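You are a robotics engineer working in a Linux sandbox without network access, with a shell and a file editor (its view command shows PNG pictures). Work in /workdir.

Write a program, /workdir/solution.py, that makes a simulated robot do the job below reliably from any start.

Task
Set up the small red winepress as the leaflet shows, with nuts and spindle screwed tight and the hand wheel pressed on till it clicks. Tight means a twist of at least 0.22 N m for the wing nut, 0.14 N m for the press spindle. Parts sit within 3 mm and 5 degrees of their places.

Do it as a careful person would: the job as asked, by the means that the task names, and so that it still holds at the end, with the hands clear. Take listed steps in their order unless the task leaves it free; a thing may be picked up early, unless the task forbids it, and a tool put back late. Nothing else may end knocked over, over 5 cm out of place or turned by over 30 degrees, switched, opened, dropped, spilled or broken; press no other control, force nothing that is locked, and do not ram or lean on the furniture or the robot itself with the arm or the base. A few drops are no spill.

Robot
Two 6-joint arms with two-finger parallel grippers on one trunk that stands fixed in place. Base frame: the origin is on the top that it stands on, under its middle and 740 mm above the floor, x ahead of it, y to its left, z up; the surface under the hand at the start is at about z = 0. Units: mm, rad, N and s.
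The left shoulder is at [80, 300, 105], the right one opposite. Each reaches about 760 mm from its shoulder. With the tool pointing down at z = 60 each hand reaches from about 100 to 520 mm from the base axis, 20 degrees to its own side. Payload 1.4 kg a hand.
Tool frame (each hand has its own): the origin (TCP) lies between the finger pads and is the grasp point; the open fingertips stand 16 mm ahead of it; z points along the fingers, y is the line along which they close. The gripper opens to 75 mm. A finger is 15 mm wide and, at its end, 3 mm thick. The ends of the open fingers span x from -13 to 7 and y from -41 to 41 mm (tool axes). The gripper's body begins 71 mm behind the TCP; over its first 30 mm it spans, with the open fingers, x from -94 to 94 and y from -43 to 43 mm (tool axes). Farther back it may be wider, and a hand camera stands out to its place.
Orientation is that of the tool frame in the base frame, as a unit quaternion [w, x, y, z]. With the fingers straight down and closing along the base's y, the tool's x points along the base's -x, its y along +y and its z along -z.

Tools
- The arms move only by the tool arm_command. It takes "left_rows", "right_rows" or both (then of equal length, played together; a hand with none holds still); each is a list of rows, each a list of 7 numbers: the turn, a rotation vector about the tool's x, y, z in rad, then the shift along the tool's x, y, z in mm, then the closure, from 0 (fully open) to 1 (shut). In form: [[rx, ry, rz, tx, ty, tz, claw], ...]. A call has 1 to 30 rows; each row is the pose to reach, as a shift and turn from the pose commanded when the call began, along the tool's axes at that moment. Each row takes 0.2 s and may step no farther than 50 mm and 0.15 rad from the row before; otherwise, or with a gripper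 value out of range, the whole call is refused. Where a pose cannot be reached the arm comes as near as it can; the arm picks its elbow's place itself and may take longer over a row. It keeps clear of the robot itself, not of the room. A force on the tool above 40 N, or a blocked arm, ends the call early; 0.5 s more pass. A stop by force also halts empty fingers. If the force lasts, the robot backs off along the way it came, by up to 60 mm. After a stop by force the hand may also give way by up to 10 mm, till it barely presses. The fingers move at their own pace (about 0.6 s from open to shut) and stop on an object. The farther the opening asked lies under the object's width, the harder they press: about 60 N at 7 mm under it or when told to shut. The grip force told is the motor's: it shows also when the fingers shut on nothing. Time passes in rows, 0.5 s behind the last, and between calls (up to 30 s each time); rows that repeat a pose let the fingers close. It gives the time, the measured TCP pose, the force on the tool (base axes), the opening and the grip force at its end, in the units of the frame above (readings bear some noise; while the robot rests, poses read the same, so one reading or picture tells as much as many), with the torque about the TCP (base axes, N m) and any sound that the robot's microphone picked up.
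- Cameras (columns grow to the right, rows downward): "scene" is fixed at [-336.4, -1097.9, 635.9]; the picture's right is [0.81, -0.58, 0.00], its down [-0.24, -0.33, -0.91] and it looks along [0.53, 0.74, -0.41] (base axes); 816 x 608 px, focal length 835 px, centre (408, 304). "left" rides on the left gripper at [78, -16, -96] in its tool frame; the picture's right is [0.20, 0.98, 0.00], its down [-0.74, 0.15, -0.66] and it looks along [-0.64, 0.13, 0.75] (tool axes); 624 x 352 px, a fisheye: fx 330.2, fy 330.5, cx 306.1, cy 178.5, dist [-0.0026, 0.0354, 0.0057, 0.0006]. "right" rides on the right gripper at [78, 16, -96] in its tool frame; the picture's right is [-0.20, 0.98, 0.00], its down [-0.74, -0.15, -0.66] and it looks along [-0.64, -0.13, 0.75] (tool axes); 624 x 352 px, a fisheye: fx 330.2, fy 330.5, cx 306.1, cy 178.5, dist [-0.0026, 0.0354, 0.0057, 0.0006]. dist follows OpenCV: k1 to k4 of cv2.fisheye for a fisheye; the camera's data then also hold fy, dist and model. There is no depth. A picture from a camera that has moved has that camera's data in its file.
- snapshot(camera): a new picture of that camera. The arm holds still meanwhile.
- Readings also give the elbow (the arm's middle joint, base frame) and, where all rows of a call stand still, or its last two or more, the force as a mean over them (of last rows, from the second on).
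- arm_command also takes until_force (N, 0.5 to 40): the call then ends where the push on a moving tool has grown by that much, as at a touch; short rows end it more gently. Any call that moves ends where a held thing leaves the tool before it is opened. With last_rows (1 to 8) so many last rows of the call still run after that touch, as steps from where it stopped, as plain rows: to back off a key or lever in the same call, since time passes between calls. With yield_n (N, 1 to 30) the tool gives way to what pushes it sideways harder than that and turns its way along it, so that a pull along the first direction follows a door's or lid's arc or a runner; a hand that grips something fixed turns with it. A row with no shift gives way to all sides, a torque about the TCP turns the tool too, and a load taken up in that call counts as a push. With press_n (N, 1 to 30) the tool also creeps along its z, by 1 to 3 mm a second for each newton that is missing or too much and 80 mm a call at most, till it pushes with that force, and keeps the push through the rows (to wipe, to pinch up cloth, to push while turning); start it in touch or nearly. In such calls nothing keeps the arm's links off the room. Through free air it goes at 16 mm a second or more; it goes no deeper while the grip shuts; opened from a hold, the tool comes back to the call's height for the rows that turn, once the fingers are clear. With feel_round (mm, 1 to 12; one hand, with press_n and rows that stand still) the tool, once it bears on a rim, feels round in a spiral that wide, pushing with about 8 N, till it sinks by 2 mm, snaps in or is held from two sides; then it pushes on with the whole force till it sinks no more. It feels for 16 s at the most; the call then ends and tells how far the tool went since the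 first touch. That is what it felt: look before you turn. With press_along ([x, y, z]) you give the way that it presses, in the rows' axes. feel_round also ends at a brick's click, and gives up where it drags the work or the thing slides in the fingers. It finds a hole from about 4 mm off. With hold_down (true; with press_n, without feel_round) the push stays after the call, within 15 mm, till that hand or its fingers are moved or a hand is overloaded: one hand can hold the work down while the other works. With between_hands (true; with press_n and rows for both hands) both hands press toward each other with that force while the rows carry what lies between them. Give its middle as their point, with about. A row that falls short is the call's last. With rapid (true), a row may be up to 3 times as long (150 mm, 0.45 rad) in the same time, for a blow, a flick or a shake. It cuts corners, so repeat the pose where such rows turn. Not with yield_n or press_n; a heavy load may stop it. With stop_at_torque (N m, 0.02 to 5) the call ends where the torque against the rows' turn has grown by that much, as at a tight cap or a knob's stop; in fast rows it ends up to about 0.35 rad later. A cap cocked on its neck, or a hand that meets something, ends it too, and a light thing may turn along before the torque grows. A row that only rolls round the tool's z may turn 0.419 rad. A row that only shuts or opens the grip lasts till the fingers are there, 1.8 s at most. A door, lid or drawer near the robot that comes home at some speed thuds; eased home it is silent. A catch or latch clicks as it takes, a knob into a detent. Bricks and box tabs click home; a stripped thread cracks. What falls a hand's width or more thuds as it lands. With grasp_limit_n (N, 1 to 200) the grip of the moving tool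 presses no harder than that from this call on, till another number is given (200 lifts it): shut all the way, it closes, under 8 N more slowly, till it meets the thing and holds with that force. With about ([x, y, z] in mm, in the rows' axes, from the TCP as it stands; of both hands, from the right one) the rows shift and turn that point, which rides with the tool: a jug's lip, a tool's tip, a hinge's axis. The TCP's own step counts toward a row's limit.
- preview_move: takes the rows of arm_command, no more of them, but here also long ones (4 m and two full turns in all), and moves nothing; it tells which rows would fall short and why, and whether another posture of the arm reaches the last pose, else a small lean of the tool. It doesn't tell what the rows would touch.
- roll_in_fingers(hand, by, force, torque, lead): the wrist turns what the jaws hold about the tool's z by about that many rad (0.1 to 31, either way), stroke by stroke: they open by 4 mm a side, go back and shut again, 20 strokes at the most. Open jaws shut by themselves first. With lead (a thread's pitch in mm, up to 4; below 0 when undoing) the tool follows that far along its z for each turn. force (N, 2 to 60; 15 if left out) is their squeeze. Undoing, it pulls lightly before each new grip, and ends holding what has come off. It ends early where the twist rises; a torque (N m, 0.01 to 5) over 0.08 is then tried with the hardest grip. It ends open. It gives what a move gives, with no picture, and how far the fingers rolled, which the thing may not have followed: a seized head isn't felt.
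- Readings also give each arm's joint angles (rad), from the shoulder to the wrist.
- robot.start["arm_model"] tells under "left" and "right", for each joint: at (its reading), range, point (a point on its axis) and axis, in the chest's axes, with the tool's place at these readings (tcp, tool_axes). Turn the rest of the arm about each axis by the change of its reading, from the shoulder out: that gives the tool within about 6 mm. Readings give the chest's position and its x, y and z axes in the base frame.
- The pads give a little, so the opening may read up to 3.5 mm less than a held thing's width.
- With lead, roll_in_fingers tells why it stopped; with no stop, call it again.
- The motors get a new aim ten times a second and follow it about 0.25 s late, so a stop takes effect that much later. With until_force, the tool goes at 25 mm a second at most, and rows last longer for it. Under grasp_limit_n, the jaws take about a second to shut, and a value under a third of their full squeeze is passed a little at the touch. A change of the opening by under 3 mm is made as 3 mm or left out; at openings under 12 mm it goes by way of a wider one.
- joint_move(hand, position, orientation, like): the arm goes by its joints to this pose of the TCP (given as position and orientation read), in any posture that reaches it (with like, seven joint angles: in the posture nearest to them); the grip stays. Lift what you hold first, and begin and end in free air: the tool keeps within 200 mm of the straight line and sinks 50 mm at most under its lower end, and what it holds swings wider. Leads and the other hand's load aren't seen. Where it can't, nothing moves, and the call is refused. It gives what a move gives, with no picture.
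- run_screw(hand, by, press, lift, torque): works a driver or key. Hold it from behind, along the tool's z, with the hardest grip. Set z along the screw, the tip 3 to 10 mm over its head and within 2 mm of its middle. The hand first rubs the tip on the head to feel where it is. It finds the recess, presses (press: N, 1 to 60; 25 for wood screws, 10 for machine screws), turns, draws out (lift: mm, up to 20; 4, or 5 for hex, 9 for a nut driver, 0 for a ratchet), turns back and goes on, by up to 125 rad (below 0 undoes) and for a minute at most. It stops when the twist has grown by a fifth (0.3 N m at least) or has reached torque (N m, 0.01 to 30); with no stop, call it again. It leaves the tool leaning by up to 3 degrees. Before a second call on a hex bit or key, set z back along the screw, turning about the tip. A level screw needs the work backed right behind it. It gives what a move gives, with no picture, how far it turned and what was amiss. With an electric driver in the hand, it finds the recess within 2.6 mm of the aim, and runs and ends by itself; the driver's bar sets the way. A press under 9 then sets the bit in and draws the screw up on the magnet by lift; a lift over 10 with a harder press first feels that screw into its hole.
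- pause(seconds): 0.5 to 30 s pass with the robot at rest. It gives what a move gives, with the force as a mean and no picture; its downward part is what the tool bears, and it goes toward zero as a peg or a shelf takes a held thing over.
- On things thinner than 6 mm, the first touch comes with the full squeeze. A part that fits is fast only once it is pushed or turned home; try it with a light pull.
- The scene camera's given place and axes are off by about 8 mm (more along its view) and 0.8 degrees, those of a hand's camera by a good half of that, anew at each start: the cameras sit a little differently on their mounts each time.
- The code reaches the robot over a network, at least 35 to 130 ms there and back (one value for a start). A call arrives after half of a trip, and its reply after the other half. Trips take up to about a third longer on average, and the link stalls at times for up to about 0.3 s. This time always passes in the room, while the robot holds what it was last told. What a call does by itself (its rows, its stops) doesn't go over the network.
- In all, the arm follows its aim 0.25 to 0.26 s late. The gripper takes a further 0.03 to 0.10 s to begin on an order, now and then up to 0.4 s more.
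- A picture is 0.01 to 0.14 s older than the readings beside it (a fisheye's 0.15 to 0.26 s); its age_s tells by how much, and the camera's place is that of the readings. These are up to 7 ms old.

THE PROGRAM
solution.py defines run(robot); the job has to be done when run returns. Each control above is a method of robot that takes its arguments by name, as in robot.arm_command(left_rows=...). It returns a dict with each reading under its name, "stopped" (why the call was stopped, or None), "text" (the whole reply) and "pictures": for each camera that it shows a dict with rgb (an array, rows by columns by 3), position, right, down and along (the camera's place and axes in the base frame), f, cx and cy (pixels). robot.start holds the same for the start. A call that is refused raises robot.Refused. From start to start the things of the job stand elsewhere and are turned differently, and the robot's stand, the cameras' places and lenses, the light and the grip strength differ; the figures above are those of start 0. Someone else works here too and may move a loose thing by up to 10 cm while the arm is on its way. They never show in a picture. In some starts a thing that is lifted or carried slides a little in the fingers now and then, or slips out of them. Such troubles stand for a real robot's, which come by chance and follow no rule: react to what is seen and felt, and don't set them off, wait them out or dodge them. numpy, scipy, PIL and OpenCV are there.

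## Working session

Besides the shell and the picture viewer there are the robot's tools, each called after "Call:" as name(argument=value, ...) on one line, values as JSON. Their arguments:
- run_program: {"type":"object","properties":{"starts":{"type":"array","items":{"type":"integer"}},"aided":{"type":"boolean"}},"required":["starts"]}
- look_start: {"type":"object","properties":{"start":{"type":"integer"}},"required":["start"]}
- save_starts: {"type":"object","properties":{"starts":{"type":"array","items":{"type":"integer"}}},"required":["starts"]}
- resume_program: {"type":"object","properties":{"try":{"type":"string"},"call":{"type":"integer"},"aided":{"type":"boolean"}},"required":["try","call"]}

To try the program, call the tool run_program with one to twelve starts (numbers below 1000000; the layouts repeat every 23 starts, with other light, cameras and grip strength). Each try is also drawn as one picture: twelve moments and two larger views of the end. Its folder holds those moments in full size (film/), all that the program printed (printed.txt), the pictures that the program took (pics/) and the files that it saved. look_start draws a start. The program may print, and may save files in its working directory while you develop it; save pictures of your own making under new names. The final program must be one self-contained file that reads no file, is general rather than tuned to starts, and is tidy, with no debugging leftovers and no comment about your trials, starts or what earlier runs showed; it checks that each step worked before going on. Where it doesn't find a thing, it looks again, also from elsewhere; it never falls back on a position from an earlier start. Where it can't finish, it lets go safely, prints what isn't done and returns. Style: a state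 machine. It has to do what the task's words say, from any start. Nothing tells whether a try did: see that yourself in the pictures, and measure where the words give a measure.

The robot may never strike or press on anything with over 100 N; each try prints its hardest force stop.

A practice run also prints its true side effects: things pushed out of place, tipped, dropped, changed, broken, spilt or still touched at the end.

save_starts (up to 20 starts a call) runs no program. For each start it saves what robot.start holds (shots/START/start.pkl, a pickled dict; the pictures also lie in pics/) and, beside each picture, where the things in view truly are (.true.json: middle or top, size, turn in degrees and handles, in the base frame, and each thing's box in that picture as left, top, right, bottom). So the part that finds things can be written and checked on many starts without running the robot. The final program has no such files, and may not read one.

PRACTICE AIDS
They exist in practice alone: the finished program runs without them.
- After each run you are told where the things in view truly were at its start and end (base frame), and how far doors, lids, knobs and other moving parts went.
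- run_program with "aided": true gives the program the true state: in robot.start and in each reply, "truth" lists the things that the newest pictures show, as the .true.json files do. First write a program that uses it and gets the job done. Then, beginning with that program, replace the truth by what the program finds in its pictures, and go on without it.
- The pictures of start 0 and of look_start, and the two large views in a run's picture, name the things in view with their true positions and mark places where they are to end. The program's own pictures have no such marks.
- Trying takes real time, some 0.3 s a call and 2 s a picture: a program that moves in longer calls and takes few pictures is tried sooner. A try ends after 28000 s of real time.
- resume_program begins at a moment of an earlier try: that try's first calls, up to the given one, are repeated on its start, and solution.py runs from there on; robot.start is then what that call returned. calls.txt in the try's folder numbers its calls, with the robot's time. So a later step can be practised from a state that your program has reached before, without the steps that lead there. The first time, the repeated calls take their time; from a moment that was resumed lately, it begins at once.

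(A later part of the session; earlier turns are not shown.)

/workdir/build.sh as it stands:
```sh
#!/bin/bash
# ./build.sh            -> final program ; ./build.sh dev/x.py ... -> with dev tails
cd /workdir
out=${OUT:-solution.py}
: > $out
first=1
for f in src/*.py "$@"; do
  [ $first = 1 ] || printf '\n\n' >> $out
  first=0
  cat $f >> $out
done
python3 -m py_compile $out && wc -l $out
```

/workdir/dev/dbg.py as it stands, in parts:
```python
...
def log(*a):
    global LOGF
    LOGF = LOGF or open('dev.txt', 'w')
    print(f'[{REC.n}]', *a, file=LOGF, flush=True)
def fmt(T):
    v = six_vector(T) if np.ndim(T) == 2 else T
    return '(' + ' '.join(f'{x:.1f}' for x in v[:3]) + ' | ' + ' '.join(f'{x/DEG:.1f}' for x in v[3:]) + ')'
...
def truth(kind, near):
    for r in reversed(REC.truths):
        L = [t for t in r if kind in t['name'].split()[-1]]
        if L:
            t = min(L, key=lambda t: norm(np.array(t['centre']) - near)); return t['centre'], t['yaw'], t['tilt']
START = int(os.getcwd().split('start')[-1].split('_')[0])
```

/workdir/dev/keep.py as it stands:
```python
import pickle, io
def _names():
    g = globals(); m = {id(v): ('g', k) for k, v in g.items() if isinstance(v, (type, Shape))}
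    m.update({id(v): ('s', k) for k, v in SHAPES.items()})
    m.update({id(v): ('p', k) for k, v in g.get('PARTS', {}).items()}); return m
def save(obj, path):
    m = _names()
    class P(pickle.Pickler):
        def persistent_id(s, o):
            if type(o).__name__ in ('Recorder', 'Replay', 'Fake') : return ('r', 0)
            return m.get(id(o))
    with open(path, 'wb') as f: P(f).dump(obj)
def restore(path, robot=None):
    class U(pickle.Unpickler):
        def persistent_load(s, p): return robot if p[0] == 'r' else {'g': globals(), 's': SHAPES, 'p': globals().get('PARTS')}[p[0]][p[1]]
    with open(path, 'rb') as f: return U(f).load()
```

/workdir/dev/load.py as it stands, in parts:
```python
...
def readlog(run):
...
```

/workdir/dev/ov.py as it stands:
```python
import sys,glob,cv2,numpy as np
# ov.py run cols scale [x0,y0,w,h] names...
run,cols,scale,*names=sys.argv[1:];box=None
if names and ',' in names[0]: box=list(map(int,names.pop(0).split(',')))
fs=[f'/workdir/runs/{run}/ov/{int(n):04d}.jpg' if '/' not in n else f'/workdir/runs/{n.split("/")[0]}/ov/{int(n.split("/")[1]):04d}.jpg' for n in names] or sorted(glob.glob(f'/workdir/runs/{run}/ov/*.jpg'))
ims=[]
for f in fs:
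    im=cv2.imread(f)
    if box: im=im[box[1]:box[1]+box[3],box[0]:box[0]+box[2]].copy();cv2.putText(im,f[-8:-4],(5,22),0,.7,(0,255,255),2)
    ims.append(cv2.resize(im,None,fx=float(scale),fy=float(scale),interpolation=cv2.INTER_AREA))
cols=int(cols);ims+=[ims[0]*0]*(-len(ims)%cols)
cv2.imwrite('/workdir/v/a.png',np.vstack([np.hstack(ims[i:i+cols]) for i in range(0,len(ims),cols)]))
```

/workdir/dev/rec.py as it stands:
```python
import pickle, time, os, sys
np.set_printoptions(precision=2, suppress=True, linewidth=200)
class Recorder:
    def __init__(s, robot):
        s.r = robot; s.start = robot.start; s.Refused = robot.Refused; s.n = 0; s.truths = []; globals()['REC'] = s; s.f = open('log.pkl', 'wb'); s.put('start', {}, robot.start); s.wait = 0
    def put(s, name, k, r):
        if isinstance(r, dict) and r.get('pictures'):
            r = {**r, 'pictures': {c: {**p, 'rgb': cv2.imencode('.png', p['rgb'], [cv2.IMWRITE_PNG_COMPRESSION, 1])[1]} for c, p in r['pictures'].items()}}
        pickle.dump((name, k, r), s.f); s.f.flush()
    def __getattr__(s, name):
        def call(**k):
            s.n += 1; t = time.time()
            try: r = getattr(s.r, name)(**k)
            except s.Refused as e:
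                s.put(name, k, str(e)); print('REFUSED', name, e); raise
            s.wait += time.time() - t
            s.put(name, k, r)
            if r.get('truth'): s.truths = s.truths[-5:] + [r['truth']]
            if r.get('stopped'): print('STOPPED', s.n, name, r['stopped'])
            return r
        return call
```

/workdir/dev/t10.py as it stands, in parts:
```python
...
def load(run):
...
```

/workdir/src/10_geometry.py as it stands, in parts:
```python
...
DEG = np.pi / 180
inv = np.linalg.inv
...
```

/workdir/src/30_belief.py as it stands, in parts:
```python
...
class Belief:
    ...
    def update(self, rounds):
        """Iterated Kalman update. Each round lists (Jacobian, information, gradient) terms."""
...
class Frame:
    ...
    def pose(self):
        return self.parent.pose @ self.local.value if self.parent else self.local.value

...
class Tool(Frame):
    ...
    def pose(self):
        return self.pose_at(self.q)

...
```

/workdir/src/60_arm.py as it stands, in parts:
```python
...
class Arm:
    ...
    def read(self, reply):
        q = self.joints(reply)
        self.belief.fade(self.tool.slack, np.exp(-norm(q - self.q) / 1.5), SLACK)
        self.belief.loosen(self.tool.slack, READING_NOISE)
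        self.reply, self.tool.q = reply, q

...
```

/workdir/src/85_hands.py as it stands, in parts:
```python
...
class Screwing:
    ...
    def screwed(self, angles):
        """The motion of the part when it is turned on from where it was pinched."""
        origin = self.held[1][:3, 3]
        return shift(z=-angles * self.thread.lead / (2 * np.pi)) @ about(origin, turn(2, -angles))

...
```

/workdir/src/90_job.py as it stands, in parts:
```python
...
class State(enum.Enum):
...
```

```bash
cd /workdir && cat > dev/job.py <<'EOF'
# dev tail: logs, checkpoints, resume
import glob, traceback, json
CFG = json.load(open('/workdir/dev/cfg.json'))
def _wrap(cls, name, after):
    f = getattr(cls, name)
    def g(s, *a, **k):
        r = f(s, *a, **k); after(s, r, *a, **k); return r
    setattr(cls, name, g)
def _rel(b, t): return fmt(inv(b.frame) @ t.pose @ inv(b.turned))
def _F(arm): return np.array(arm.reply[arm.hand + '_force'])
_wrap(Hand, 'line_up', lambda s, r, b, p: log('  lined', _rel(b, s.arm.held), 'want', fmt(p[:6]), 'F', _F(s.arm)))
_wrap(Hand, 'guide', lambda s, r, b, a, k: log('  guided', _rel(b, s.arm.held), 'want', fmt(k[-1][:6]), 'F', _F(s.arm), 'open', s.arm.opening))
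_wrap(Hand, 'try_seat', lambda s, r, b, aim: log('  try_seat', r, aim[:2]))
_wrap(Hand, 'take', lambda s, r, t, tw, h: log('  took', s.arm.hand, 'open', s.arm.opening, 'w', h.width, 'pitch', round(h.pitch / DEG), 'grip', s.arm.reply[s.arm.hand + '_grip_force']))
_wrap(Hand, 'let_go', lambda s, r, p: log('  let go'))
def _turned(s, r, angles, **k):
    log(f'   turn {angles[-1]/DEG:.0f} got {(s.held_at-s.bearing)/DEG:.0f} twist {s.arm.twist:.2f} open {s.arm.opening:.1f} z {s.thing.pose[2,3]:.1f}', 'F', _F(s.arm), 'drift', (s.arm.pose - s.screwed(s.held_at - s.bearing) @ s.held[0])[:3, 3])
_wrap(Screwing, 'turn_through', _turned)
_wrap(Screwing, 'take_hold', lambda s, r: log(f'  stroke {s.strokes} grip {s.grip} at {(s.held_at-s.low)/DEG:.0f} open {s.arm.opening:.1f} twist {s.arm.twist:.2f}', truth(s.thing.kind, s.thing.middle)))
_read = Arm.read
KEYS = set()
def _read2(s, r):
    _read(s, r)
    new = set(r) - KEYS; KEYS.update(r)
    odd = [k for k in r if not k.startswith(('left_', 'right_', 'chest')) and k not in ('t', 'text', 'stopped', 'pictures', 'truth')]
    if odd: log('   reply', {k: r[k] for k in odd})
Arm.read = _read2
def _now(job): return max(a.reply['t'] for a in job.scene.arms)
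def dev_run(job, state):
    t0 = time.time()
    while state is not State.DONE:
        if state is State.CHOOSE or state is State.CLICK or (state is State.GRIP_THREAD and job.screwing is None):
            os.makedirs('ck', exist_ok=True); save((job, state, REC.n, REC.last), f'ck/{REC.n:04d}.pkl')
            if job.kind in CFG.get('stop_after', []) and not job.todo[job.kind]: state = State.FINISH
        if state not in (State.GRIP_THREAD, State.RUN_DOWN):
            log(state.name, job.kind, f't {_now(job):.0f} real {time.time()-t0:.0f} cpu {time.process_time():.0f}')
        was = state
        try:
            state = getattr(job, state.value)()
        except Trouble as trouble:
            print(f'[{REC.n}] {state.name}: {trouble}'); log('TROUBLE', state.name, trouble)
            state = State.RECOVER if state is not State.FINISH else State.DONE
        if was is State.CHOOSE and state is State.FETCH:
            p = job.plan; log(f' plan {job.kind} {p.hand.arm.hand} cost {p.cost:.1f} w {p.hold.width} pitch {p.hold.pitch/DEG:.0f} spot {p.spot is not None} seat', fmt(job.seat))
        if was is State.CHECK and job.thing and job.berth:
            log('  sits', _rel(job.berth, job.thing), truth(job.kind, job.thing.middle))
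        if job.setbacks > CFG.get('patience', 99) and state is not State.DONE and was is not State.FINISH: state = State.FINISH
    print(f'calls {REC.n} t {_now(job):.0f} real {time.time()-t0:.0f} cpu {time.process_time():.0f}')
def _mark(r): return (r.get('t'), str(r.get('left_joint angles')), str(r.get('right_joint angles')))
_put = Recorder.put
def _put2(s, name, k, r):
    _put(s, name, k, r)
    if isinstance(r, dict): s.last = _mark(r)
Recorder.put = _put2
def run(robot):
    robot = Recorder(robot)
    try:
        if robot.start.get('t', 1) > 0.5:
            job, state, robot.n, _ = restore('/workdir/runs/' + CFG['resume'][str(START)], robot)
            for a in job.scene.arms: a.robot = robot
        else: job, state = Job(robot), State.SURVEY
        dev_run(job, state)
    except Exception:
        print(f'[{robot.n}] CRASH', traceback.format_exc()[-900:])
EOF
echo '{"patience": 4}' > dev/cfg.json
./build.sh dev/rec.py dev/keep.py dev/dbg.py dev/job.py; ls runs | tail -5; df -h /workdir | tail -1; du -sh runs
python3 - <<'EOF'
exec(open('/workdir/dev/load.py').read())
for i,(n,k,r) in enumerate(readlog('014_start2')):
    if n=='snapshot': print(list(r), r['text'][:300]); break
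for i,(n,k,r) in enumerate(readlog('014_start2')):
    if n=='arm_command': print(list(r), r['text'][:1300]); break
EOF
```

```text
2515 solution.py
014_start15
014_start2
014_start21
014_start40
014_start6
/dev/vda        252G  2.3G   79G   3% /
681M	runs
['stopped', 'text', 'taken', 'truth', 'pictures'] taken
['stopped', 'text', 't', 'left_position', 'left_orientation', 'left_force', 'left_ft_torque', 'left_opening', 'left_grip_force', 'left_joint angles', 'left_elbow', 'right_position', 'right_orientation', 'right_force', 'right_ft_torque', 'right_opening', 'right_grip_force', 'right_joint angles', 'right_elbow', "left joints allow a turn about the tool's z of", 'chest position', 'chest axes', 'truth', 'pictures'] t: 4.8
left_position: [227.7, 418.3, 288.3]
left_orientation: [0.323, -0.28, 0.898, 0.108]
left_force: [0.6, 0.0, -0.8]
left_ft_torque: [-0.03, 0.0, -0.02]
left_opening: 75.0
left_grip_force: 0.0
left_joint angles: [-0.6, -0.499, 0.0, 1.6, 1.344, 1.588, 0.0]
left_elbow: [-28.2, 239.9, 337.1]
right_position: [397.5, -294.9, 121.0]
right_orientation: [-0.012, 0.002, 1.0, 0.005]
right_force: [0.3, 0.4, -0.5]
right_ft_torque: [0.04, -0.01, -0.03]
right_opening: 75.0
right_grip_force: 0.1
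right_joint angles: [0.009, 0.454, 0.0, 1.286, 1.426, 1.56, 0.01]
right_elbow: [196.1, -299.0, 342.1]
left joints allow a turn about the tool's z of: [2.269, -2.269]
chest position: [0.1, 0.1, 104.9]
chest axes: [[1.0, 0.0, 0.0], [0.0, 1.0, 0.0], [0.0, 0.0, 1.0]]
```

```bash
cd /workdir && sed -i "s/not k.startswith(('left_', 'right_', 'chest'))/not k.startswith(('left_', 'right_', 'chest', 'left joints', 'right joints'))/" dev/job.py && ./build.sh dev/rec.py dev/keep.py dev/dbg.py dev/job.py
```

```text
2515 solution.py
```

Call:
run_program(starts=[0,2,6,21], aided=true)

```text
start 0: the program ran to its end; ended at 505 s after 233 calls; force stops 0; side effects: none; picture: runs/015_start0/film.png
truly, at the start (base frame, mm): juice beaker middle [502.0, -65.0, 20.0], turned -106.0 degrees; stave ring middle [523.0, 207.0, 11.0], turned -166.0 degrees; oak stave middle [295.0, 288.0, 51.0], turned -77.0 degrees; oak stave middle [305.0, 247.0, 51.0], turned -77.0 degrees; oak stave middle [315.0, 205.0, 51.0], turned -77.0 degrees; oak stave middle [324.0, 163.0, 51.0], turned -77.0 degrees; oak stave middle [352.0, 301.0, 51.0], turned -77.0 degrees; oak stave middle [362.0, 260.0, 51.0], turned -77.0 degrees; oak stave middle [371.0, 218.0, 51.0], turned -77.0 degrees; oak stave middle [381.0, 176.0, 51.0], turned -77.0 degrees; basket hoop middle [518.0, 374.0, 9.0], turned -144.0 degrees; pomace parcel middle [224.0, -451.0, 18.0], turned 164.0 degrees; oak plunger middle [394.0, -291.0, 33.0], turned -97.0 degrees; press yoke middle [390.0, 43.0, 7.0], turned -171.0 degrees; wing nut middle [575.0, -464.0, 9.0], turned 2.0 degrees; wing nut middle [475.0, -278.0, 9.0], turned -94.0 degrees
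truly, at the end (base frame, mm): juice beaker middle [264.0, -199.0, 27.0], turned -67.0 degrees; stave ring middle [353.0, -110.0, 67.0], turned 92.0 degrees; oak stave middle [295.0, 288.0, 51.0], turned -77.0 degrees; oak stave middle [305.0, 246.0, 51.0], turned -77.0 degrees; oak stave middle [400.0, -109.0, 101.0], turned -178.0 degrees; oak stave middle [354.0, -157.0, 101.0], turned -88.0 degrees; oak stave middle [386.0, -75.0, 101.0], turned -133.0 degrees; oak stave middle [361.0, 260.0, 51.0], turned -77.0 degrees; oak stave middle [371.0, 218.0, 51.0], turned -77.0 degrees; oak stave middle [381.0, 176.0, 51.0], turned -77.0 degrees; basket hoop middle [518.0, 374.0, 9.0], turned -144.0 degrees; pomace parcel middle [354.0, -111.0, 79.0], turned -67.0 degrees; oak plunger middle [394.0, -291.0, 33.0], turned -97.0 degrees; press yoke middle [390.0, 43.0, 7.0], turned -171.0 degrees; wing nut middle [575.0, -464.0, 9.0], turned 2.0 degrees; wing nut middle [475.0, -278.0, 9.0], turned -94.0 degrees
[232] CHECK: the stave is 5.9 mm beside its seat, 1.8 mm above it and leans by 0 degrees
The stave is out of reach.
Not done: stave, hoop, plunger, yoke, nut, spindle, wheel.
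calls 233 t 505 real 594 cpu 66

start 2: the program ran to its end; ended at 784 s after 356 calls; force stops 1, the hardest at 47 N; side effects: tp stave2 is still touched; picture: runs/015_start2/film.png
truly, at the start (base frame, mm): juice beaker middle [490.0, 313.0, 20.0], turned -6.0 degrees; stave ring middle [395.0, 537.0, 11.0], turned -90.0 degrees; oak stave middle [214.0, 676.0, 51.0], turned -93.0 degrees; oak stave middle [211.0, 633.0, 51.0], turned -93.0 degrees; oak stave middle [209.0, 590.0, 51.0], turned -93.0 degrees; oak stave middle [207.0, 547.0, 51.0], turned -93.0 degrees; oak stave middle [272.0, 673.0, 51.0], turned -93.0 degrees; oak stave middle [269.0, 630.0, 51.0], turned -93.0 degrees; oak stave middle [267.0, 587.0, 51.0], turned -93.0 degrees; oak stave middle [265.0, 544.0, 51.0], turned -93.0 degrees; basket hoop middle [632.0, 621.0, 9.0], turned 3.0 degrees; pomace parcel middle [579.0, -34.0, 18.0], turned 17.0 degrees; oak plunger middle [493.0, 121.0, 33.0], turned 167.0 degrees; press yoke middle [354.0, 420.0, 7.0], turned 16.0 degrees; wing nut middle [478.0, -177.0, 9.0], turned -36.0 degrees; wing nut middle [258.0, 33.0, 9.0], turned -124.0 degrees
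truly, at the end (base frame, mm): juice beaker middle [263.0, 150.0, 27.0], turned -119.0 degrees; stave ring middle [354.0, 242.0, 72.0], turned 147.0 degrees; oak stave middle [214.0, 676.0, 51.0], turned -93.0 degrees; oak stave middle [375.0, 242.0, 171.0], turned 179.0 degrees; oak stave middle [207.0, 547.0, 51.0], turned -93.0 degrees; oak stave middle [272.0, 673.0, 51.0], turned -93.0 degrees; oak stave middle [269.0, 630.0, 51.0], turned -93.0 degrees; basket hoop middle [632.0, 621.0, 9.0], turned 3.0 degrees; pomace parcel middle [345.0, 243.0, 79.0], turned 25.0 degrees; oak plunger middle [493.0, 121.0, 33.0], turned 167.0 degrees; press yoke middle [354.0, 420.0, 7.0], turned 16.0 degrees; wing nut middle [478.0, -177.0, 9.0], turned -36.0 degrees; wing nut middle [258.0, 33.0, 9.0], turned -124.0 degrees; press spindle middle [415.0, -97.0, 12.0], turned -93.0 degrees; hand wheel middle [374.0, 60.0, 7.0], turned 86.0 degrees; winepress stand middle [331.0, 232.0, 96.0], turned -90.0 degrees
[253] INSERT: the stave doesn't go into its seat
STOPPED 351 arm_command stopped in row 4 (left hand): the force on the tool passed its limit at 47 N (the readings are from after the stop); the commanded pose is now the measured one
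[351] INSERT: the left arm stopped short: stopped in row 4 (left hand): the force on the tool passed its limit at 47 N (the readings are from after the stop); the commanded pose is now the measured one
[353] SET_DOWN: there is no place to lay the stave down
[354] SET_DOWN: there is no place to lay the stave down
[355] SET_DOWN: there is no place to lay the stave down
Not done: stave, hoop, plunger, yoke, nut, spindle, wheel.
[356] FINISH: there is no place to lay the stave down
calls 356 t 784 real 996 cpu 63

start 6: the program ran to its end; ended at 315 s after 151 calls; force stops 0; side effects: none; picture: runs/015_start6/film.png
truly, at the start (base frame, mm): juice beaker middle [478.0, -249.0, 20.0], turned 90.0 degrees; stave ring middle [562.0, 134.0, 11.0], turned -96.0 degrees; oak stave middle [225.0, 268.0, 51.0], turned -91.0 degrees; oak stave middle [225.0, 225.0, 51.0], turned -91.0 degrees; oak stave middle [224.0, 182.0, 51.0], turned -91.0 degrees; oak stave middle [224.0, 139.0, 51.0], turned -91.0 degrees; oak stave middle [283.0, 267.0, 51.0], turned -91.0 degrees; oak stave middle [283.0, 224.0, 51.0], turned -91.0 degrees; oak stave middle [282.0, 181.0, 51.0], turned -91.0 degrees; oak stave middle [282.0, 138.0, 51.0], turned -91.0 degrees; basket hoop middle [410.0, 184.0, 9.0], turned 179.0 degrees; pomace parcel middle [164.0, -254.0, 18.0], turned 5.0 degrees; oak plunger middle [413.0, -365.0, 33.0], turned -80.0 degrees; press yoke middle [313.0, 44.0, 7.0], turned -180.0 degrees; wing nut middle [121.0, -400.0, 9.0], turned -130.0 degrees; wing nut middle [255.0, -535.0, 9.0], turned 85.0 degrees
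truly, at the end (base frame, mm): juice beaker middle [264.0, -249.0, 27.0], turned 177.0 degrees; stave ring middle [353.0, -160.0, 67.0], turned -90.0 degrees; oak stave middle [225.0, 268.0, 51.0], turned -91.0 degrees; oak stave middle [225.0, 225.0, 51.0], turned -91.0 degrees; oak stave middle [224.0, 182.0, 51.0], turned -91.0 degrees; oak stave middle [283.0, 267.0, 51.0], turned -91.0 degrees; basket hoop middle [410.0, 184.0, 9.0], turned 179.0 degrees; pomace parcel middle [164.0, -254.0, 18.0], turned 5.0 degrees; oak plunger middle [413.0, -365.0, 33.0], turned -80.0 degrees; press yoke middle [313.0, 44.0, 7.0], turned -180.0 degrees; wing nut middle [121.0, -400.0, 9.0], turned -130.0 degrees; wing nut middle [255.0, -535.0, 9.0], turned 85.0 degrees; press spindle middle [302.0, -386.0, 12.0], turned 172.0 degrees; hand wheel middle [590.0, -440.0, 7.0], turned -44.0 degrees; screw holder middle [393.0, -460.0, 17.0], turned -90.0 degrees; rubber seal middle [308.0, -620.0, 16.0], turned -90.0 degrees
[103] CHECK: the ring is 3.0 mm beside its seat, 0.1 mm above it and leans by 4 degrees
[128] FETCH: the right arm stopped short: out of reach
[132] FETCH: the right arm stopped short: out of reach
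[138] FETCH: the right arm stopped short: out of reach
[142] FETCH: the right arm stopped short: out of reach
[148] FETCH: the right arm stopped short: out of reach
Not done: parcel, stave, hoop, plunger, yoke, nut, spindle, wheel.
calls 151 t 315 real 330 cpu 45

start 21: the program ran to its end; ended at 2155 s after 1043 calls; force stops 1, the hardest at 76 N; side effects: none; picture: runs/015_start21/film.png
truly, at the start (base frame, mm): juice beaker middle [498.0, -231.0, 20.0], turned 143.0 degrees; stave ring middle [136.0, -51.0, 11.0], turned 178.0 degrees; oak stave middle [255.0, 282.0, 51.0], turned -92.0 degrees; oak stave middle [253.0, 239.0, 51.0], turned -92.0 degrees; oak stave middle [252.0, 197.0, 51.0], turned -92.0 degrees; oak stave middle [250.0, 154.0, 51.0], turned -92.0 degrees; oak stave middle [313.0, 280.0, 51.0], turned -92.0 degrees; oak stave middle [311.0, 237.0, 51.0], turned -92.0 degrees; oak stave middle [310.0, 194.0, 51.0], turned -92.0 degrees; oak stave middle [308.0, 151.0, 51.0], turned -92.0 degrees; basket hoop middle [555.0, 162.0, 9.0], turned -123.0 degrees; pomace parcel middle [174.0, -362.0, 18.0], turned -114.0 degrees; oak plunger middle [369.0, -359.0, 33.0], turned -126.0 degrees; press yoke middle [412.0, 12.0, 7.0], turned -170.0 degrees; wing nut middle [468.0, -562.0, 9.0], turned -7.0 degrees; wing nut middle [209.0, -458.0, 9.0], turned -30.0 degrees
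truly, at the end (base frame, mm): juice beaker middle [263.0, -248.0, 27.0], turned 136.0 degrees; stave ring middle [351.0, -157.0, 67.0], turned 137.0 degrees; oak stave middle [319.0, -192.0, 101.0], turned -133.0 degrees; oak stave middle [317.0, -125.0, 101.0], turned -43.0 degrees; oak stave middle [385.0, -189.0, 101.0], turned -43.0 degrees; oak stave middle [398.0, -156.0, 101.0], turned -178.0 degrees; oak stave middle [304.0, -159.0, 101.0], turned -178.0 degrees; oak stave middle [350.0, -110.0, 101.0], turned -88.0 degrees; oak stave middle [383.0, -123.0, 101.0], turned -133.0 degrees; oak stave middle [352.0, -205.0, 101.0], turned -88.0 degrees; basket hoop middle [351.0, -157.0, 141.0], turned -179.0 degrees; pomace parcel middle [351.0, -157.0, 79.0], turned 3.0 degrees; oak plunger middle [353.0, -158.0, 130.0], turned -92.0 degrees; press yoke middle [351.0, -156.0, 173.0], turned -89.0 degrees; wing nut middle [349.0, -67.0, 198.0], turned 173.0 degrees; wing nut middle [353.0, -247.0, 191.0], turned 135.0 degrees
[237] INSERT: the stave doesn't go into its seat
[328] INSERT: the stave doesn't go into its seat
[737] CHECK: the nut is 3.5 mm beside its seat, 8.7 mm above it and leans by 0 degrees
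STOPPED 917 arm_command stopped in row 15 (right hand): the torque grew by the amount asked; the commanded pose is now the measured one
STOPPED 970 arm_command stopped in row 6 (left hand): the held thing left the tool; the commanded pose is now the measured one
[970] INSERT: the left arm stopped short: stopped in row 6 (left hand): the held thing left the tool; the commanded pose is now the measured one
STOPPED 973 arm_command stopped in row 18 (left hand): the force on the tool passed its limit at 76 N (the readings are from after the stop); the commanded pose is now the measured one
[973] SET_DOWN: the left arm stopped short: stopped in row 18 (left hand): the force on the tool passed its limit at 76 N (the readings are from after the stop); the commanded pose is now the measured one
Not done: nut, spindle, wheel.
calls 1043 t 2154 real 2846 cpu 178
```

```bash
cd /workdir; cut -c1-170 runs/015_start21/dev.txt | sed -n 1,130p
```

```text
[0] SURVEY None t 0 real 0 cpu 0
[46] CHOOSE None t 97 real 129 cpu 27
[46]  plan beaker right cost 1.1 w 53 pitch -15 spot False seat (-90.0 -90.0 7.0 | 0.0 0.0 0.0)
[46] FETCH beaker t 97 real 130 cpu 28
[49]  examine beaker sup 1.15 moved (0.4 0.4 -0.0 | 0.0 -0.0 0.3) tool (0.6 -0.7 -1.8 | -0.2 -0.0 0.0)
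[51]  examine beaker sup 1.05 moved (0.1 -0.1 -0.0 | 0.0 -0.0 -0.3) tool (2.0 -0.5 0.6 | 0.0 -0.0 -0.2)
[56]  examine beaker sup 1.00 moved (-0.1 -0.5 0.2 | 0.2 -0.3 0.2) tool (-0.5 0.1 1.1 | 0.0 -0.0 -0.0)
[56]   took right open 52.6 w 53 pitch -15 grip 16.3
[56] INSERT beaker t 139 real 161 cpu 29
[58]  examine beaker sup 1.07 moved (-0.0 -0.1 -0.0 | -0.1 -0.0 0.1) tool (-1.0 -0.4 0.4 | -0.0 -0.2 0.1)
[61]  examine beaker sup 1.00 moved (0.0 0.1 0.0 | 0.1 -0.1 0.0) tool (-0.7 -0.7 0.3 | -0.1 -0.1 0.0)
[63]   lined (-0.4 -0.0 1.3 | -0.0 0.1 0.0) want (0.0 0.0 2.0 | 0.0 0.0 0.0) F [-0.9 -0.5 -0.4]
[64]   guided (0.2 -0.1 -0.6 | -0.0 0.1 0.0) want (0.0 0.0 -1.0 | 0.0 0.0 0.0) F [-0.8 -1.4  2.6] open 52.6
[64]   try_seat True [0. 0.]
[66]   let go
[66] CHECK beaker t 156 real 178 cpu 30
[68]  examine beaker sup 1.09 moved (-0.6 0.9 -0.2 | 0.2 0.6 0.2) tool (0.8 0.3 0.5 | 0.0 0.2 -0.1)
[68]   sits (-0.5 0.7 -0.8 | 0.4 0.8 0.1) ([263.0, -249.0, 27.0], 135.0, 0)
[68] ADVANCE beaker t 158 real 182 cpu 31
[68] CHOOSE beaker t 158 real 182 cpu 31
[68]  plan ring right cost 2.2 w 18.6 pitch 20 spot False seat (0.0 0.0 56.0 | 0.0 0.0 0.0)
[68] FETCH ring t 158 real 182 cpu 31
[72]  examine ring sup 1.19 moved (0.3 0.7 0.0 | 0.0 -0.0 -0.2) tool (1.7 1.7 -0.6 | -0.3 0.3 0.1)
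[74]  examine ring sup 1.18 moved (-0.0 0.0 0.0 | 0.0 -0.0 -0.0) tool (0.3 -0.2 -0.2 | 0.0 0.0 0.0)
[79]  examine ring sup 1.11 moved (0.3 -0.5 -0.3 | -0.1 -0.2 0.0) tool (-0.3 0.9 0.3 | -0.1 -0.0 0.0)
[79]   took right open 18.3 w 18.6 pitch 20 grip 54.9
[79] INSERT ring t 180 real 202 cpu 33
[81]  examine ring sup 1.15 moved (0.0 -0.1 0.1 | -0.0 0.0 -0.0) tool (1.9 0.2 0.6 | -0.2 0.5 -0.1)
[83]  examine ring sup 1.16 moved (0.0 -0.1 0.0 | -0.0 0.0 0.0) tool (0.8 0.1 0.4 | -0.1 0.2 0.0)
[86]   lined (0.6 -0.3 6.2 | -0.2 -0.1 0.1) want (0.0 0.0 7.0 | 0.0 0.0 0.0) F [ 0.6  0.7 -2.4]
[87]   guided (-0.7 -0.6 -1.9 | -0.3 0.2 0.0) want (0.0 0.0 -1.0 | 0.0 0.0 0.0) F [-0.7 -1.3  1. ] open 18.3
[87]   try_seat True [0. 0.]
[89]   let go
[89] CHECK ring t 201 real 234 cpu 35
[91]  examine ring sup 1.22 moved (-0.2 1.0 0.9 | 0.4 0.1 -0.0) tool (-2.1 0.9 -0.4 | -0.1 -0.2 -0.2)
[91]   sits (-0.1 0.3 0.1 | 0.1 0.1 -0.1) ([353.0, -160.0, 67.0], 135.0, 0)
[91] ADVANCE ring t 203 real 236 cpu 36
[91] CHOOSE ring t 203 real 236 cpu 36
[91]  plan parcel right cost 2.6 w 58 pitch 10 spot False seat (0.0 0.0 60.0 | 0.0 0.0 0.0)
[91] FETCH parcel t 203 real 237 cpu 36
[95]  examine parcel sup 0.82 moved (-1.0 0.4 -0.0 | 0.0 0.0 -1.2) tool (-0.2 0.9 -0.2 | -0.1 -0.0 -0.3)
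[97]  examine parcel sup 0.97 moved (-0.1 -0.1 -0.0 | 0.0 -0.0 -0.7) tool (0.6 0.0 -0.2 | -0.0 0.1 -0.4)
[102]  examine parcel sup 1.11 moved (-0.1 0.8 -0.1 | 0.4 0.1 -0.1) tool (-0.5 -0.1 -0.0 | 0.0 -0.1 0.2)
[102]   took right open 57.3 w 58 pitch 10 grip 5.9
[102] INSERT parcel t 225 real 256 cpu 37
[104]  examine parcel sup 1.19 moved (-0.1 -0.3 -0.0 | -0.3 0.2 0.0) tool (1.3 0.7 0.5 | -0.2 0.3 0.1)
[106]  examine parcel sup 1.37 moved (-0.0 -0.1 0.1 | -0.2 0.0 0.0) tool (-0.0 0.2 -0.2 | -0.1 -0.0 0.0)
[109]   lined (-1.1 -0.1 4.9 | 0.1 -0.1 0.2) want (0.0 0.0 4.0 | 0.0 0.0 0.0) F [ 1.3  0.3 -0.7]
[110]   guided (-0.5 -0.3 -0.5 | -0.0 0.3 -0.2) want (0.0 0.0 -1.0 | 0.0 0.0 0.0) F [ 1.4 -0.3  3.4] open 57.3
[110]   try_seat True [0. 0.]
[112]   let go
[112] CHECK parcel t 244 real 278 cpu 39
[114]  examine parcel sup 1.97 moved (0.7 -0.9 -0.1 | -0.8 -0.1 1.5) tool (0.3 1.5 -0.4 | -0.1 0.0 -0.3)
[114]   sits (0.6 0.3 0.2 | 0.5 -0.5 1.2) ([353.0, -160.0, 79.0], 2.0, 0)
[114] ADVANCE parcel t 247 real 282 cpu 40
[114] CHOOSE parcel t 247 real 282 cpu 40
[114]  plan stave right cost 3.1 w 12 pitch 45 spot False seat (-0.0 -47.4 0.0 | -0.0 -0.0 -90.0)
[114] FETCH stave t 247 real 284 cpu 42
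[117]  examine stave sup 1.03 moved (-0.1 0.1 -0.0 | -0.1 0.0 -0.2) tool (0.9 1.7 -2.3 | -0.5 0.3 0.3)
[119]  examine stave sup 1.02 moved (0.1 0.2 -0.1 | -0.0 -0.0 -0.2) tool (0.6 -0.1 0.2 | 0.0 0.2 -0.0)
[126]  examine stave sup 1.19 moved (-0.2 0.1 0.7 | 0.1 0.1 -0.1) tool (0.5 0.9 -1.6 | -0.2 0.0 -0.0)
[126]   took right open 10.9 w 12 pitch 45 grip 54.8
[126] INSERT stave t 269 real 302 cpu 44
[128]  examine stave sup 1.20 moved (0.0 -0.3 0.2 | -0.0 -0.1 -0.1) tool (1.3 0.8 -0.1 | -0.1 0.2 -0.1)
[130]  examine stave sup 1.15 moved (0.0 -0.1 0.0 | 0.1 -0.0 -0.0) tool (0.3 -0.6 0.0 | 0.2 0.0 0.1)
[133]   lined (-2.0 -2.3 26.0 | -4.1 7.0 -0.1) want (-2.0 -2.5 27.0 | -4.0 7.0 0.0) F [ 0.   0.5 -0.3]
[134]   guided (1.7 -0.1 17.9 | 0.2 -0.3 -0.3) want (0.0 0.0 18.0 | 0.0 0.0 0.0) F [1.1 0.2 1.4] open 10.9
[135]   guided (1.6 -0.8 0.5 | 0.0 -0.4 -0.2) want (0.0 0.0 -2.0 | 0.0 0.0 0.0) F [-0.3 -0.3  3.7] open 10.9
[135]   try_seat True [0. 0.]
[137]   let go
[137] CHECK stave t 293 real 340 cpu 45
[139]  examine stave sup 1.05 moved (1.0 -1.9 -1.5 | -1.5 -0.1 -0.1) tool (0.6 0.3 -0.1 | -0.1 0.0 0.1)
[139]   sits (0.7 1.1 -0.9 | 1.6 -0.5 -0.3) ([352.0, -207.0, 101.0], -90.0, 0)
[139] ADVANCE stave t 296 real 343 cpu 46
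[139] CHOOSE stave t 296 real 343 cpu 46
[139]  plan stave right cost 1.3 w 26 pitch 30 spot False seat (47.4 0.0 0.0 | 0.0 0.0 0.0)
[139] FETCH stave t 296 real 345 cpu 48
[142]  examine stave sup 1.01 moved (-0.6 0.3 -0.0 | -0.0 -0.0 -0.1) tool (0.9 -0.1 -0.4 | -0.1 0.2 0.2)
[144]  examine stave sup 0.79 moved (-0.4 -0.0 -0.0 | 0.0 -0.1 -0.2) tool (0.8 -0.1 0.7 | -0.1 0.2 0.0)
[149]  examine stave sup 1.00 moved (-4.3 -0.2 0.3 | 0.2 5.5 -1.5) tool (-1.0 1.0 -0.9 | -0.1 -0.2 -0.2)
[149]   took right open 25.0 w 26 pitch 30 grip 54.7
[149] INSERT stave t 315 real 363 cpu 50
[151]  examine stave sup 1.06 moved (1.1 -0.2 -0.0 | -0.1 -0.3 -0.2) tool (0.7 0.9 0.3 | -0.2 0.0 0.1)
[153]  examine stave sup 1.12 moved (-0.6 -0.0 -0.1 | -0.0 0.5 -0.1) tool (0.9 1.6 0.1 | -0.1 0.1 -0.2)
[154]   lined (-1.9 -2.6 27.3 | -4.1 7.0 -0.1) want (-2.0 -2.5 27.0 | -4.0 7.0 0.0) F [0.7 0.5 0.8]
[155]   guided (4.9 5.5 20.9 | 1.4 -1.0 -0.2) want (0.0 0.0 18.0 | 0.0 0.0 0.0) F [-0.5  0.2  0.1] open 25.0
[155]   try_seat False [0. 0.]
[159]  examine stave sup 1.07 moved (0.4 0.0 0.0 | 0.0 -0.2 -0.1) tool (0.2 -0.0 -0.6 | -0.1 -0.1 0.1)
[160]   lined (-2.5 -1.8 26.8 | -4.0 7.0 0.1) want (-2.4 -2.1 27.0 | -4.0 7.0 0.0) F [-1.3 -1.1 -1. ]
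[161]   guided (5.9 6.1 21.3 | 1.4 -1.2 -0.1) want (-0.4 0.4 18.0 | 0.0 0.0 0.0) F [-0.5  1.6  1.6] open 25.0
[161]   try_seat False [-0.41  0.37]
[165]  examine stave sup 1.05 moved (-0.5 0.0 -0.1 | 0.0 0.4 0.0) tool (0.9 1.4 -0.3 | -0.2 0.0 -0.1)
[168]   lined (-2.0 -4.0 26.5 | -4.1 7.0 0.0) want (-1.9 -3.3 27.0 | -4.0 7.0 0.0) F [ 0.2 -0.2  0.5]
[169]   guided (4.9 5.5 21.4 | 1.5 -1.0 -0.1) want (0.1 -0.8 18.0 | 0.0 0.0 0.0) F [1.  1.  1.5] open 25.0
[169]   try_seat False [ 0.07 -0.77]
[173]  examine stave sup 1.07 moved (0.5 0.1 0.1 | 0.1 -0.3 -0.0) tool (-0.1 -0.5 0.0 | -0.1 -0.0 0.2)
[174]   lined (-1.3 -2.1 26.3 | -4.1 6.9 -0.1) want (-1.4 -1.7 27.0 | -4.0 7.0 0.0) F [-0.9  0.3 -1.2]
[175]   guided (5.9 9.1 22.2 | 1.9 -1.1 -0.1) want (0.6 0.8 18.0 | 0.0 0.0 0.0) F [0.1 1.5 0.8] open 25.0
[175]   try_seat False [0.58 0.76]
[179]  examine stave sup 1.02 moved (-0.9 0.1 -0.1 | 0.0 0.6 -0.1) tool (0.9 2.2 -0.3 | -0.3 0.0 -0.2)
[181]   lined (-3.5 -2.4 26.4 | -4.1 7.1 0.1) want (-3.1 -2.7 27.0 | -4.0 7.0 0.0) F [-0.3  0.1 -0.3]
[182]   guided (4.0 6.5 21.0 | 1.5 -0.9 -0.0) want (-1.1 -0.2 18.0 | 0.0 0.0 0.0) F [1.  1.7 1.7] open 25.0
[182]   try_seat False [-1.08 -0.19]
[186]  examine stave sup 1.06 moved (0.8 0.1 0.1 | 0.1 -0.5 0.1) tool (0.8 0.5 -0.0 | -0.1 0.1 -0.1)
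[189]   lined (-0.8 -3.4 27.1 | -4.0 7.0 -0.0) want (-1.0 -3.2 27.0 | -4.0 7.0 0.0) F [0.5 0.4 0.7]
[190]   guided (5.8 6.9 21.1 | 1.6 -0.8 0.1) want (1.0 -0.7 18.0 | 0.0 0.0 0.0) F [0.9 1.2 2. ] open 25.0
[190]   try_seat False [ 1.04 -0.66]
[194]  examine stave sup 1.08 moved (0.1 -0.0 0.0 | -0.0 -0.1 0.0) tool (0.1 0.0 -0.3 | -0.1 -0.0 0.1)
[197]   lined (-2.7 -0.6 26.6 | -3.9 6.9 -0.2) want (-2.4 -1.2 27.0 | -4.0 7.0 0.0) F [ 0.3 -0.4 -1.3]
[198]   guided (4.5 8.9 21.3 | 1.6 -1.0 0.0) want (-0.4 1.3 18.0 | 0.0 0.0 0.0) F [0.9 1.9 1. ] open 25.0
[198]   try_seat False [-0.35  1.3 ]
[202]  examine stave sup 1.06 moved (-1.0 0.1 -0.1 | 0.1 0.7 -0.1) tool (1.3 2.1 -0.2 | -0.3 0.1 -0.2)
[205]   lined (-3.8 -3.0 26.6 | -3.9 7.1 0.2) want (-2.7 -3.8 27.0 | -4.0 7.0 0.0) F [1.1 0.5 0.2]
[206]   guided (4.9 5.2 20.8 | 1.5 -0.9 0.0) want (-0.7 -1.3 18.0 | 0.0 0.0 0.0) F [1.  0.5 0.7] open 25.0
[206]   try_seat False [-0.67 -1.29]
[210]  examine stave sup 1.07 moved (0.7 -0.0 0.1 | -0.0 -0.5 0.0) tool (-0.1 -1.2 0.1 | 0.1 -0.0 0.2)
[213]   lined (1.0 -1.4 29.5 | -3.9 6.6 -0.1) want (-0.5 -2.0 27.0 | -4.0 7.0 0.0) F [ 0.6 -0.9  0. ]
[214]   guided (-1.8 -1.4 18.1 | 0.0 0.5 -0.2) want (1.5 0.5 18.0 | 0.0 0.0 0.0) F [-0.3  0.2  0.9] open 25.0
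[215]   guided (-1.5 -0.8 16.3 | 0.5 -1.2 -0.1) want (1.5 0.5 -2.0 | 0.0 0.0 0.0) F [-6.  -1.6  9.9] open 25.0
[215]   try_seat False [1.46 0.53]
[219]  examine stave sup 1.09 moved (-1.0 -0.1 -0.0 | -0.1 0.6 -0.0) tool (1.2 1.6 -0.1 | -0.2 0.1 -0.2)
[220]   lined (-3.7 -2.4 26.9 | -3.9 6.9 -0.0) want (-3.5 -1.9 27.0 | -4.0 7.0 0.0) F [ 0.3  0.5 -0.4]
[221]   guided (4.0 7.2 20.9 | 1.5 -0.8 -0.3) want (-1.5 0.6 18.0 | 0.0 0.0 0.0) F [0.8 1.  1.1] open 25.0
[221]   try_seat False [-1.53  0.63]
[225]  examine stave sup 1.01 moved (0.6 0.0 0.1 | 0.0 -0.4 -0.0) tool (0.4 0.7 -0.5 | -0.1 -0.0 -0.1)
[226]   lined (-1.3 -4.0 26.9 | -4.2 7.0 -0.0) want (-1.3 -4.1 27.0 | -4.0 7.0 0.0) F [-1.6  0.  -1. ]
[227]   guided (6.3 4.8 20.9 | 1.6 -0.9 -0.1) want (0.7 -1.6 18.0 | 0.0 0.0 0.0) F [1.1 1.1 2.2] open 25.0
[227]   try_seat False [ 0.74 -1.58]
[231]  examine stave sup 1.03 moved (0.5 0.0 0.0 | 0.0 -0.4 0.0) tool (0.2 -0.5 -0.3 | -0.0 -0.0 0.2)
[232]   lined (-1.4 -0.5 26.7 | -4.0 6.9 0.1) want (-1.5 -0.8 27.0 | -4.0 7.0 0.0) F [-0.4 -0.1  0. ]
```

```bash
cd /workdir && cat > dev/sum.py <<'EOF'
import sys,re
for run in sys.argv[1:]:
    print('==',run); cur=''
    for l in open(f'/workdir/runs/{run}/dev.txt'):
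        n=l.split(']')[0][1:]; l=l.split('] ',1)[1].rstrip()
        if l.startswith(' plan'):
            if cur: print(cur)
            w=l.split(); cur=f'[{n}] {w[1]} {w[2][0]} c{w[4]} w{w[6]} p{w[8]}'+(' SPOT' if w[10]=='True' else '')+(f' a{w[-1][:-3]}' if w[1]=='stave' else '')+' '
        elif 'try_seat' in l: cur+='+' if 'True' in l else '-'
        elif 'sits' in l: cur+=' sits '+l.split('sits ')[1].split(')')[0]+')'
        elif 'TROUBLE' in l: cur+=f' !![{n}]'+l[8:60]+' '
        elif l.startswith(('SEARCH','DRAG','SET_DOWN','TIGHTEN','CLICK')): cur+=' '+l.split()[0]
    print(cur)
EOF
python3 dev/sum.py 015_start21 015_start0 015_start2 015_start6
```

```text
== 015_start21
[46] beaker r c1.1 w53 p-15 + sits (-0.5 0.7 -0.8 | 0.4 0.8 0.1)
[68] ring r c2.2 w18.6 p20 + sits (-0.1 0.3 0.1 | 0.1 0.1 -0.1)
[91] parcel r c2.6 w58 p10 + sits (0.6 0.3 0.2 | 0.5 -0.5 1.2)
[114] stave r c3.1 w12 p45 a-90 + sits (0.7 1.1 -0.9 | 1.6 -0.5 -0.3)
[139] stave r c1.3 w26 p30 a0 ------------ !![237]INSERT the stave doesn't go into its seat ------------ !![328]INSERT the stave doesn't go into its seat  SET_DOWN
[336] stave r c1.3 w26 p25 a0 ------+ sits (0.4 0.5 -0.6 | -0.2 -1.1 -0.2)
[405] stave l c1.8 w12 p35 a45 -+ sits (0.3 0.9 -0.3 | -0.6 -0.3 1.2)
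[438] stave l c0.6 w26 p10 SPOT a-45  SET_DOWN
[455] stave r c1.7 w12 p25 a-45 ---+ sits (0.1 -1.1 -0.1 | 0.5 -0.1 0.0)
[503] stave l c2.8 w12 p45 a90 + sits (0.4 -1.1 -1.2 | -1.4 -0.5 -0.2)
[527] stave l c0.6 w26 p10 SPOT a135  SET_DOWN
[545] stave r c1.5 w12 p25 a135 -+ sits (0.5 0.6 -0.7 | -0.4 -0.3 0.2)
[576] stave l c2.5 w12 p35 a180 + sits (1.7 0.1 -0.1 | 1.0 -0.3 5.1)
[600] stave r c3.7 w26 p45 a-135 -+ sits (2.2 0.6 -1.6 | -0.2 -0.9 -0.9)
[634] hoop l c2.8 w15 p35 + sits (-0.7 0.7 -0.2 | 0.3 -0.0 0.3)
[657] plunger r c1.2 w27.4 p25 -+ sits (1.3 -0.6 2.2 | 0.1 -0.3 0.3)
[687] yoke r c2.9 w27.8 p30 + sits (1.2 -0.1 -0.0 | -0.7 0.1 0.3)
[710] nut r c1.5 w36.8 p70 + !![737]CHECK the nut is 3.5 mm beside its seat, 8.7 mm abov  sits (0.6 -3.4 8.7 | 0.0 0.3 -90.2)
[737] nut r c2.1 w36.8 p35 -+ sits (-0.5 0.6 8.3 | 0.3 -1.0 -89.8) TIGHTEN
[924] nut r c0.7 w36.8 p100 SPOT  SET_DOWN
[948] nut l c1.3 w36.8 p70  !![970]INSERT the left arm stopped short: stopped in row 6   SET_DOWN !![973]SET_DOWN the left arm stopped short: stopped in row   SEARCH
== 015_start0
[46] beaker r c1.1 w53 p15 -+ sits (0.9 0.5 0.3 | -0.2 0.6 -0.5)
[79] ring l c2.2 w18.6 p20 + sits (-0.1 0.3 -0.0 | 0.0 -0.1 0.5)
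[103] parcel r c2.4 w58 p10  SEARCH
[114] parcel r c2.5 w58 p10 + sits (1.1 -0.5 0.5 | 0.5 0.1 1.0)
[137] stave r c2.6 w26 p35 a90 + sits (-0.1 1.3 -0.6 | 0.4 1.1 -0.5)
[160] stave r c1.9 w26 p40 a180 ---+ sits (-1.2 0.3 -0.2 | -0.1 1.7 -0.0)
[208] stave l c1.6 w12 p30 a-135 + !![232]CHECK the stave is 5.9 mm beside its seat, 1.8 mm ab  sits (-1.0 5.8 1.8 | 0.5 -0.0 2.8) DRAG
== 015_start2
[46] beaker l c1.0 w53 p-10  SEARCH
[56] beaker l c1.1 w53 p10 + sits (-0.7 1.3 -0.2 | 1.1 0.3 0.3)
[78] ring l c2.2 w18.6 p15 + sits (0.2 0.3 0.1 | -0.1 -0.2 -0.2)
[102] parcel r c3.8 w58 p45 --+ sits (-1.2 0.9 0.5 | -0.4 0.2 0.4)
[143] stave l c1.3 w26 p25 a180 ------------ !![253]INSERT the stave doesn't go into its seat ----------- !![351]INSERT the left arm stopped short: stopped in row 4   SET_DOWN !![353]SET_DOWN there is no place to lay the stave down  SET_DOWN !![354]SET_DOWN there is no place to lay the stave down  SET_DOWN !![355]SET_DOWN there is no place to lay the stave down  !![356]FINISH there is no place to lay the stave down 
== 015_start6
[46] beaker r c1.2 w53 p20 + sits (-0.7 -0.1 0.8 | -0.5 0.7 0.2)
[67] ring l c2.4 w18.6 p25  SEARCH
[79] ring l c2.4 w18.6 p25 + !![103]CHECK the ring is 3.0 mm beside its seat, 0.1 mm abo  sits (-1.8 2.4 0.1 | -2.9 -3.3 -1.2)
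[103] ring r c2.6 w18.6 p20 + sits (0.1 -0.4 0.6 | -0.0 -0.1 -0.5)
[126] parcel r c3.0 w58 p5  !![128]FETCH the right arm stopped short: out of reach 
[130] parcel r c3.0 w58 p5  !![132]FETCH the right arm stopped short: out of reach 
[134] parcel r c3.0 w58 p5  !![138]FETCH the right arm stopped short: out of reach 
[140] parcel r c3.0 w58 p5  !![142]FETCH the right arm stopped short: out of reach 
[144] parcel r c3.0 w58 p5  !![148]FETCH the right arm stopped short: out of reach 
```

```bash
cd /workdir && python3 dev/ov.py 015_start21 2 0.62 142 144 149 153 159 210
```

```text
(no output)
```

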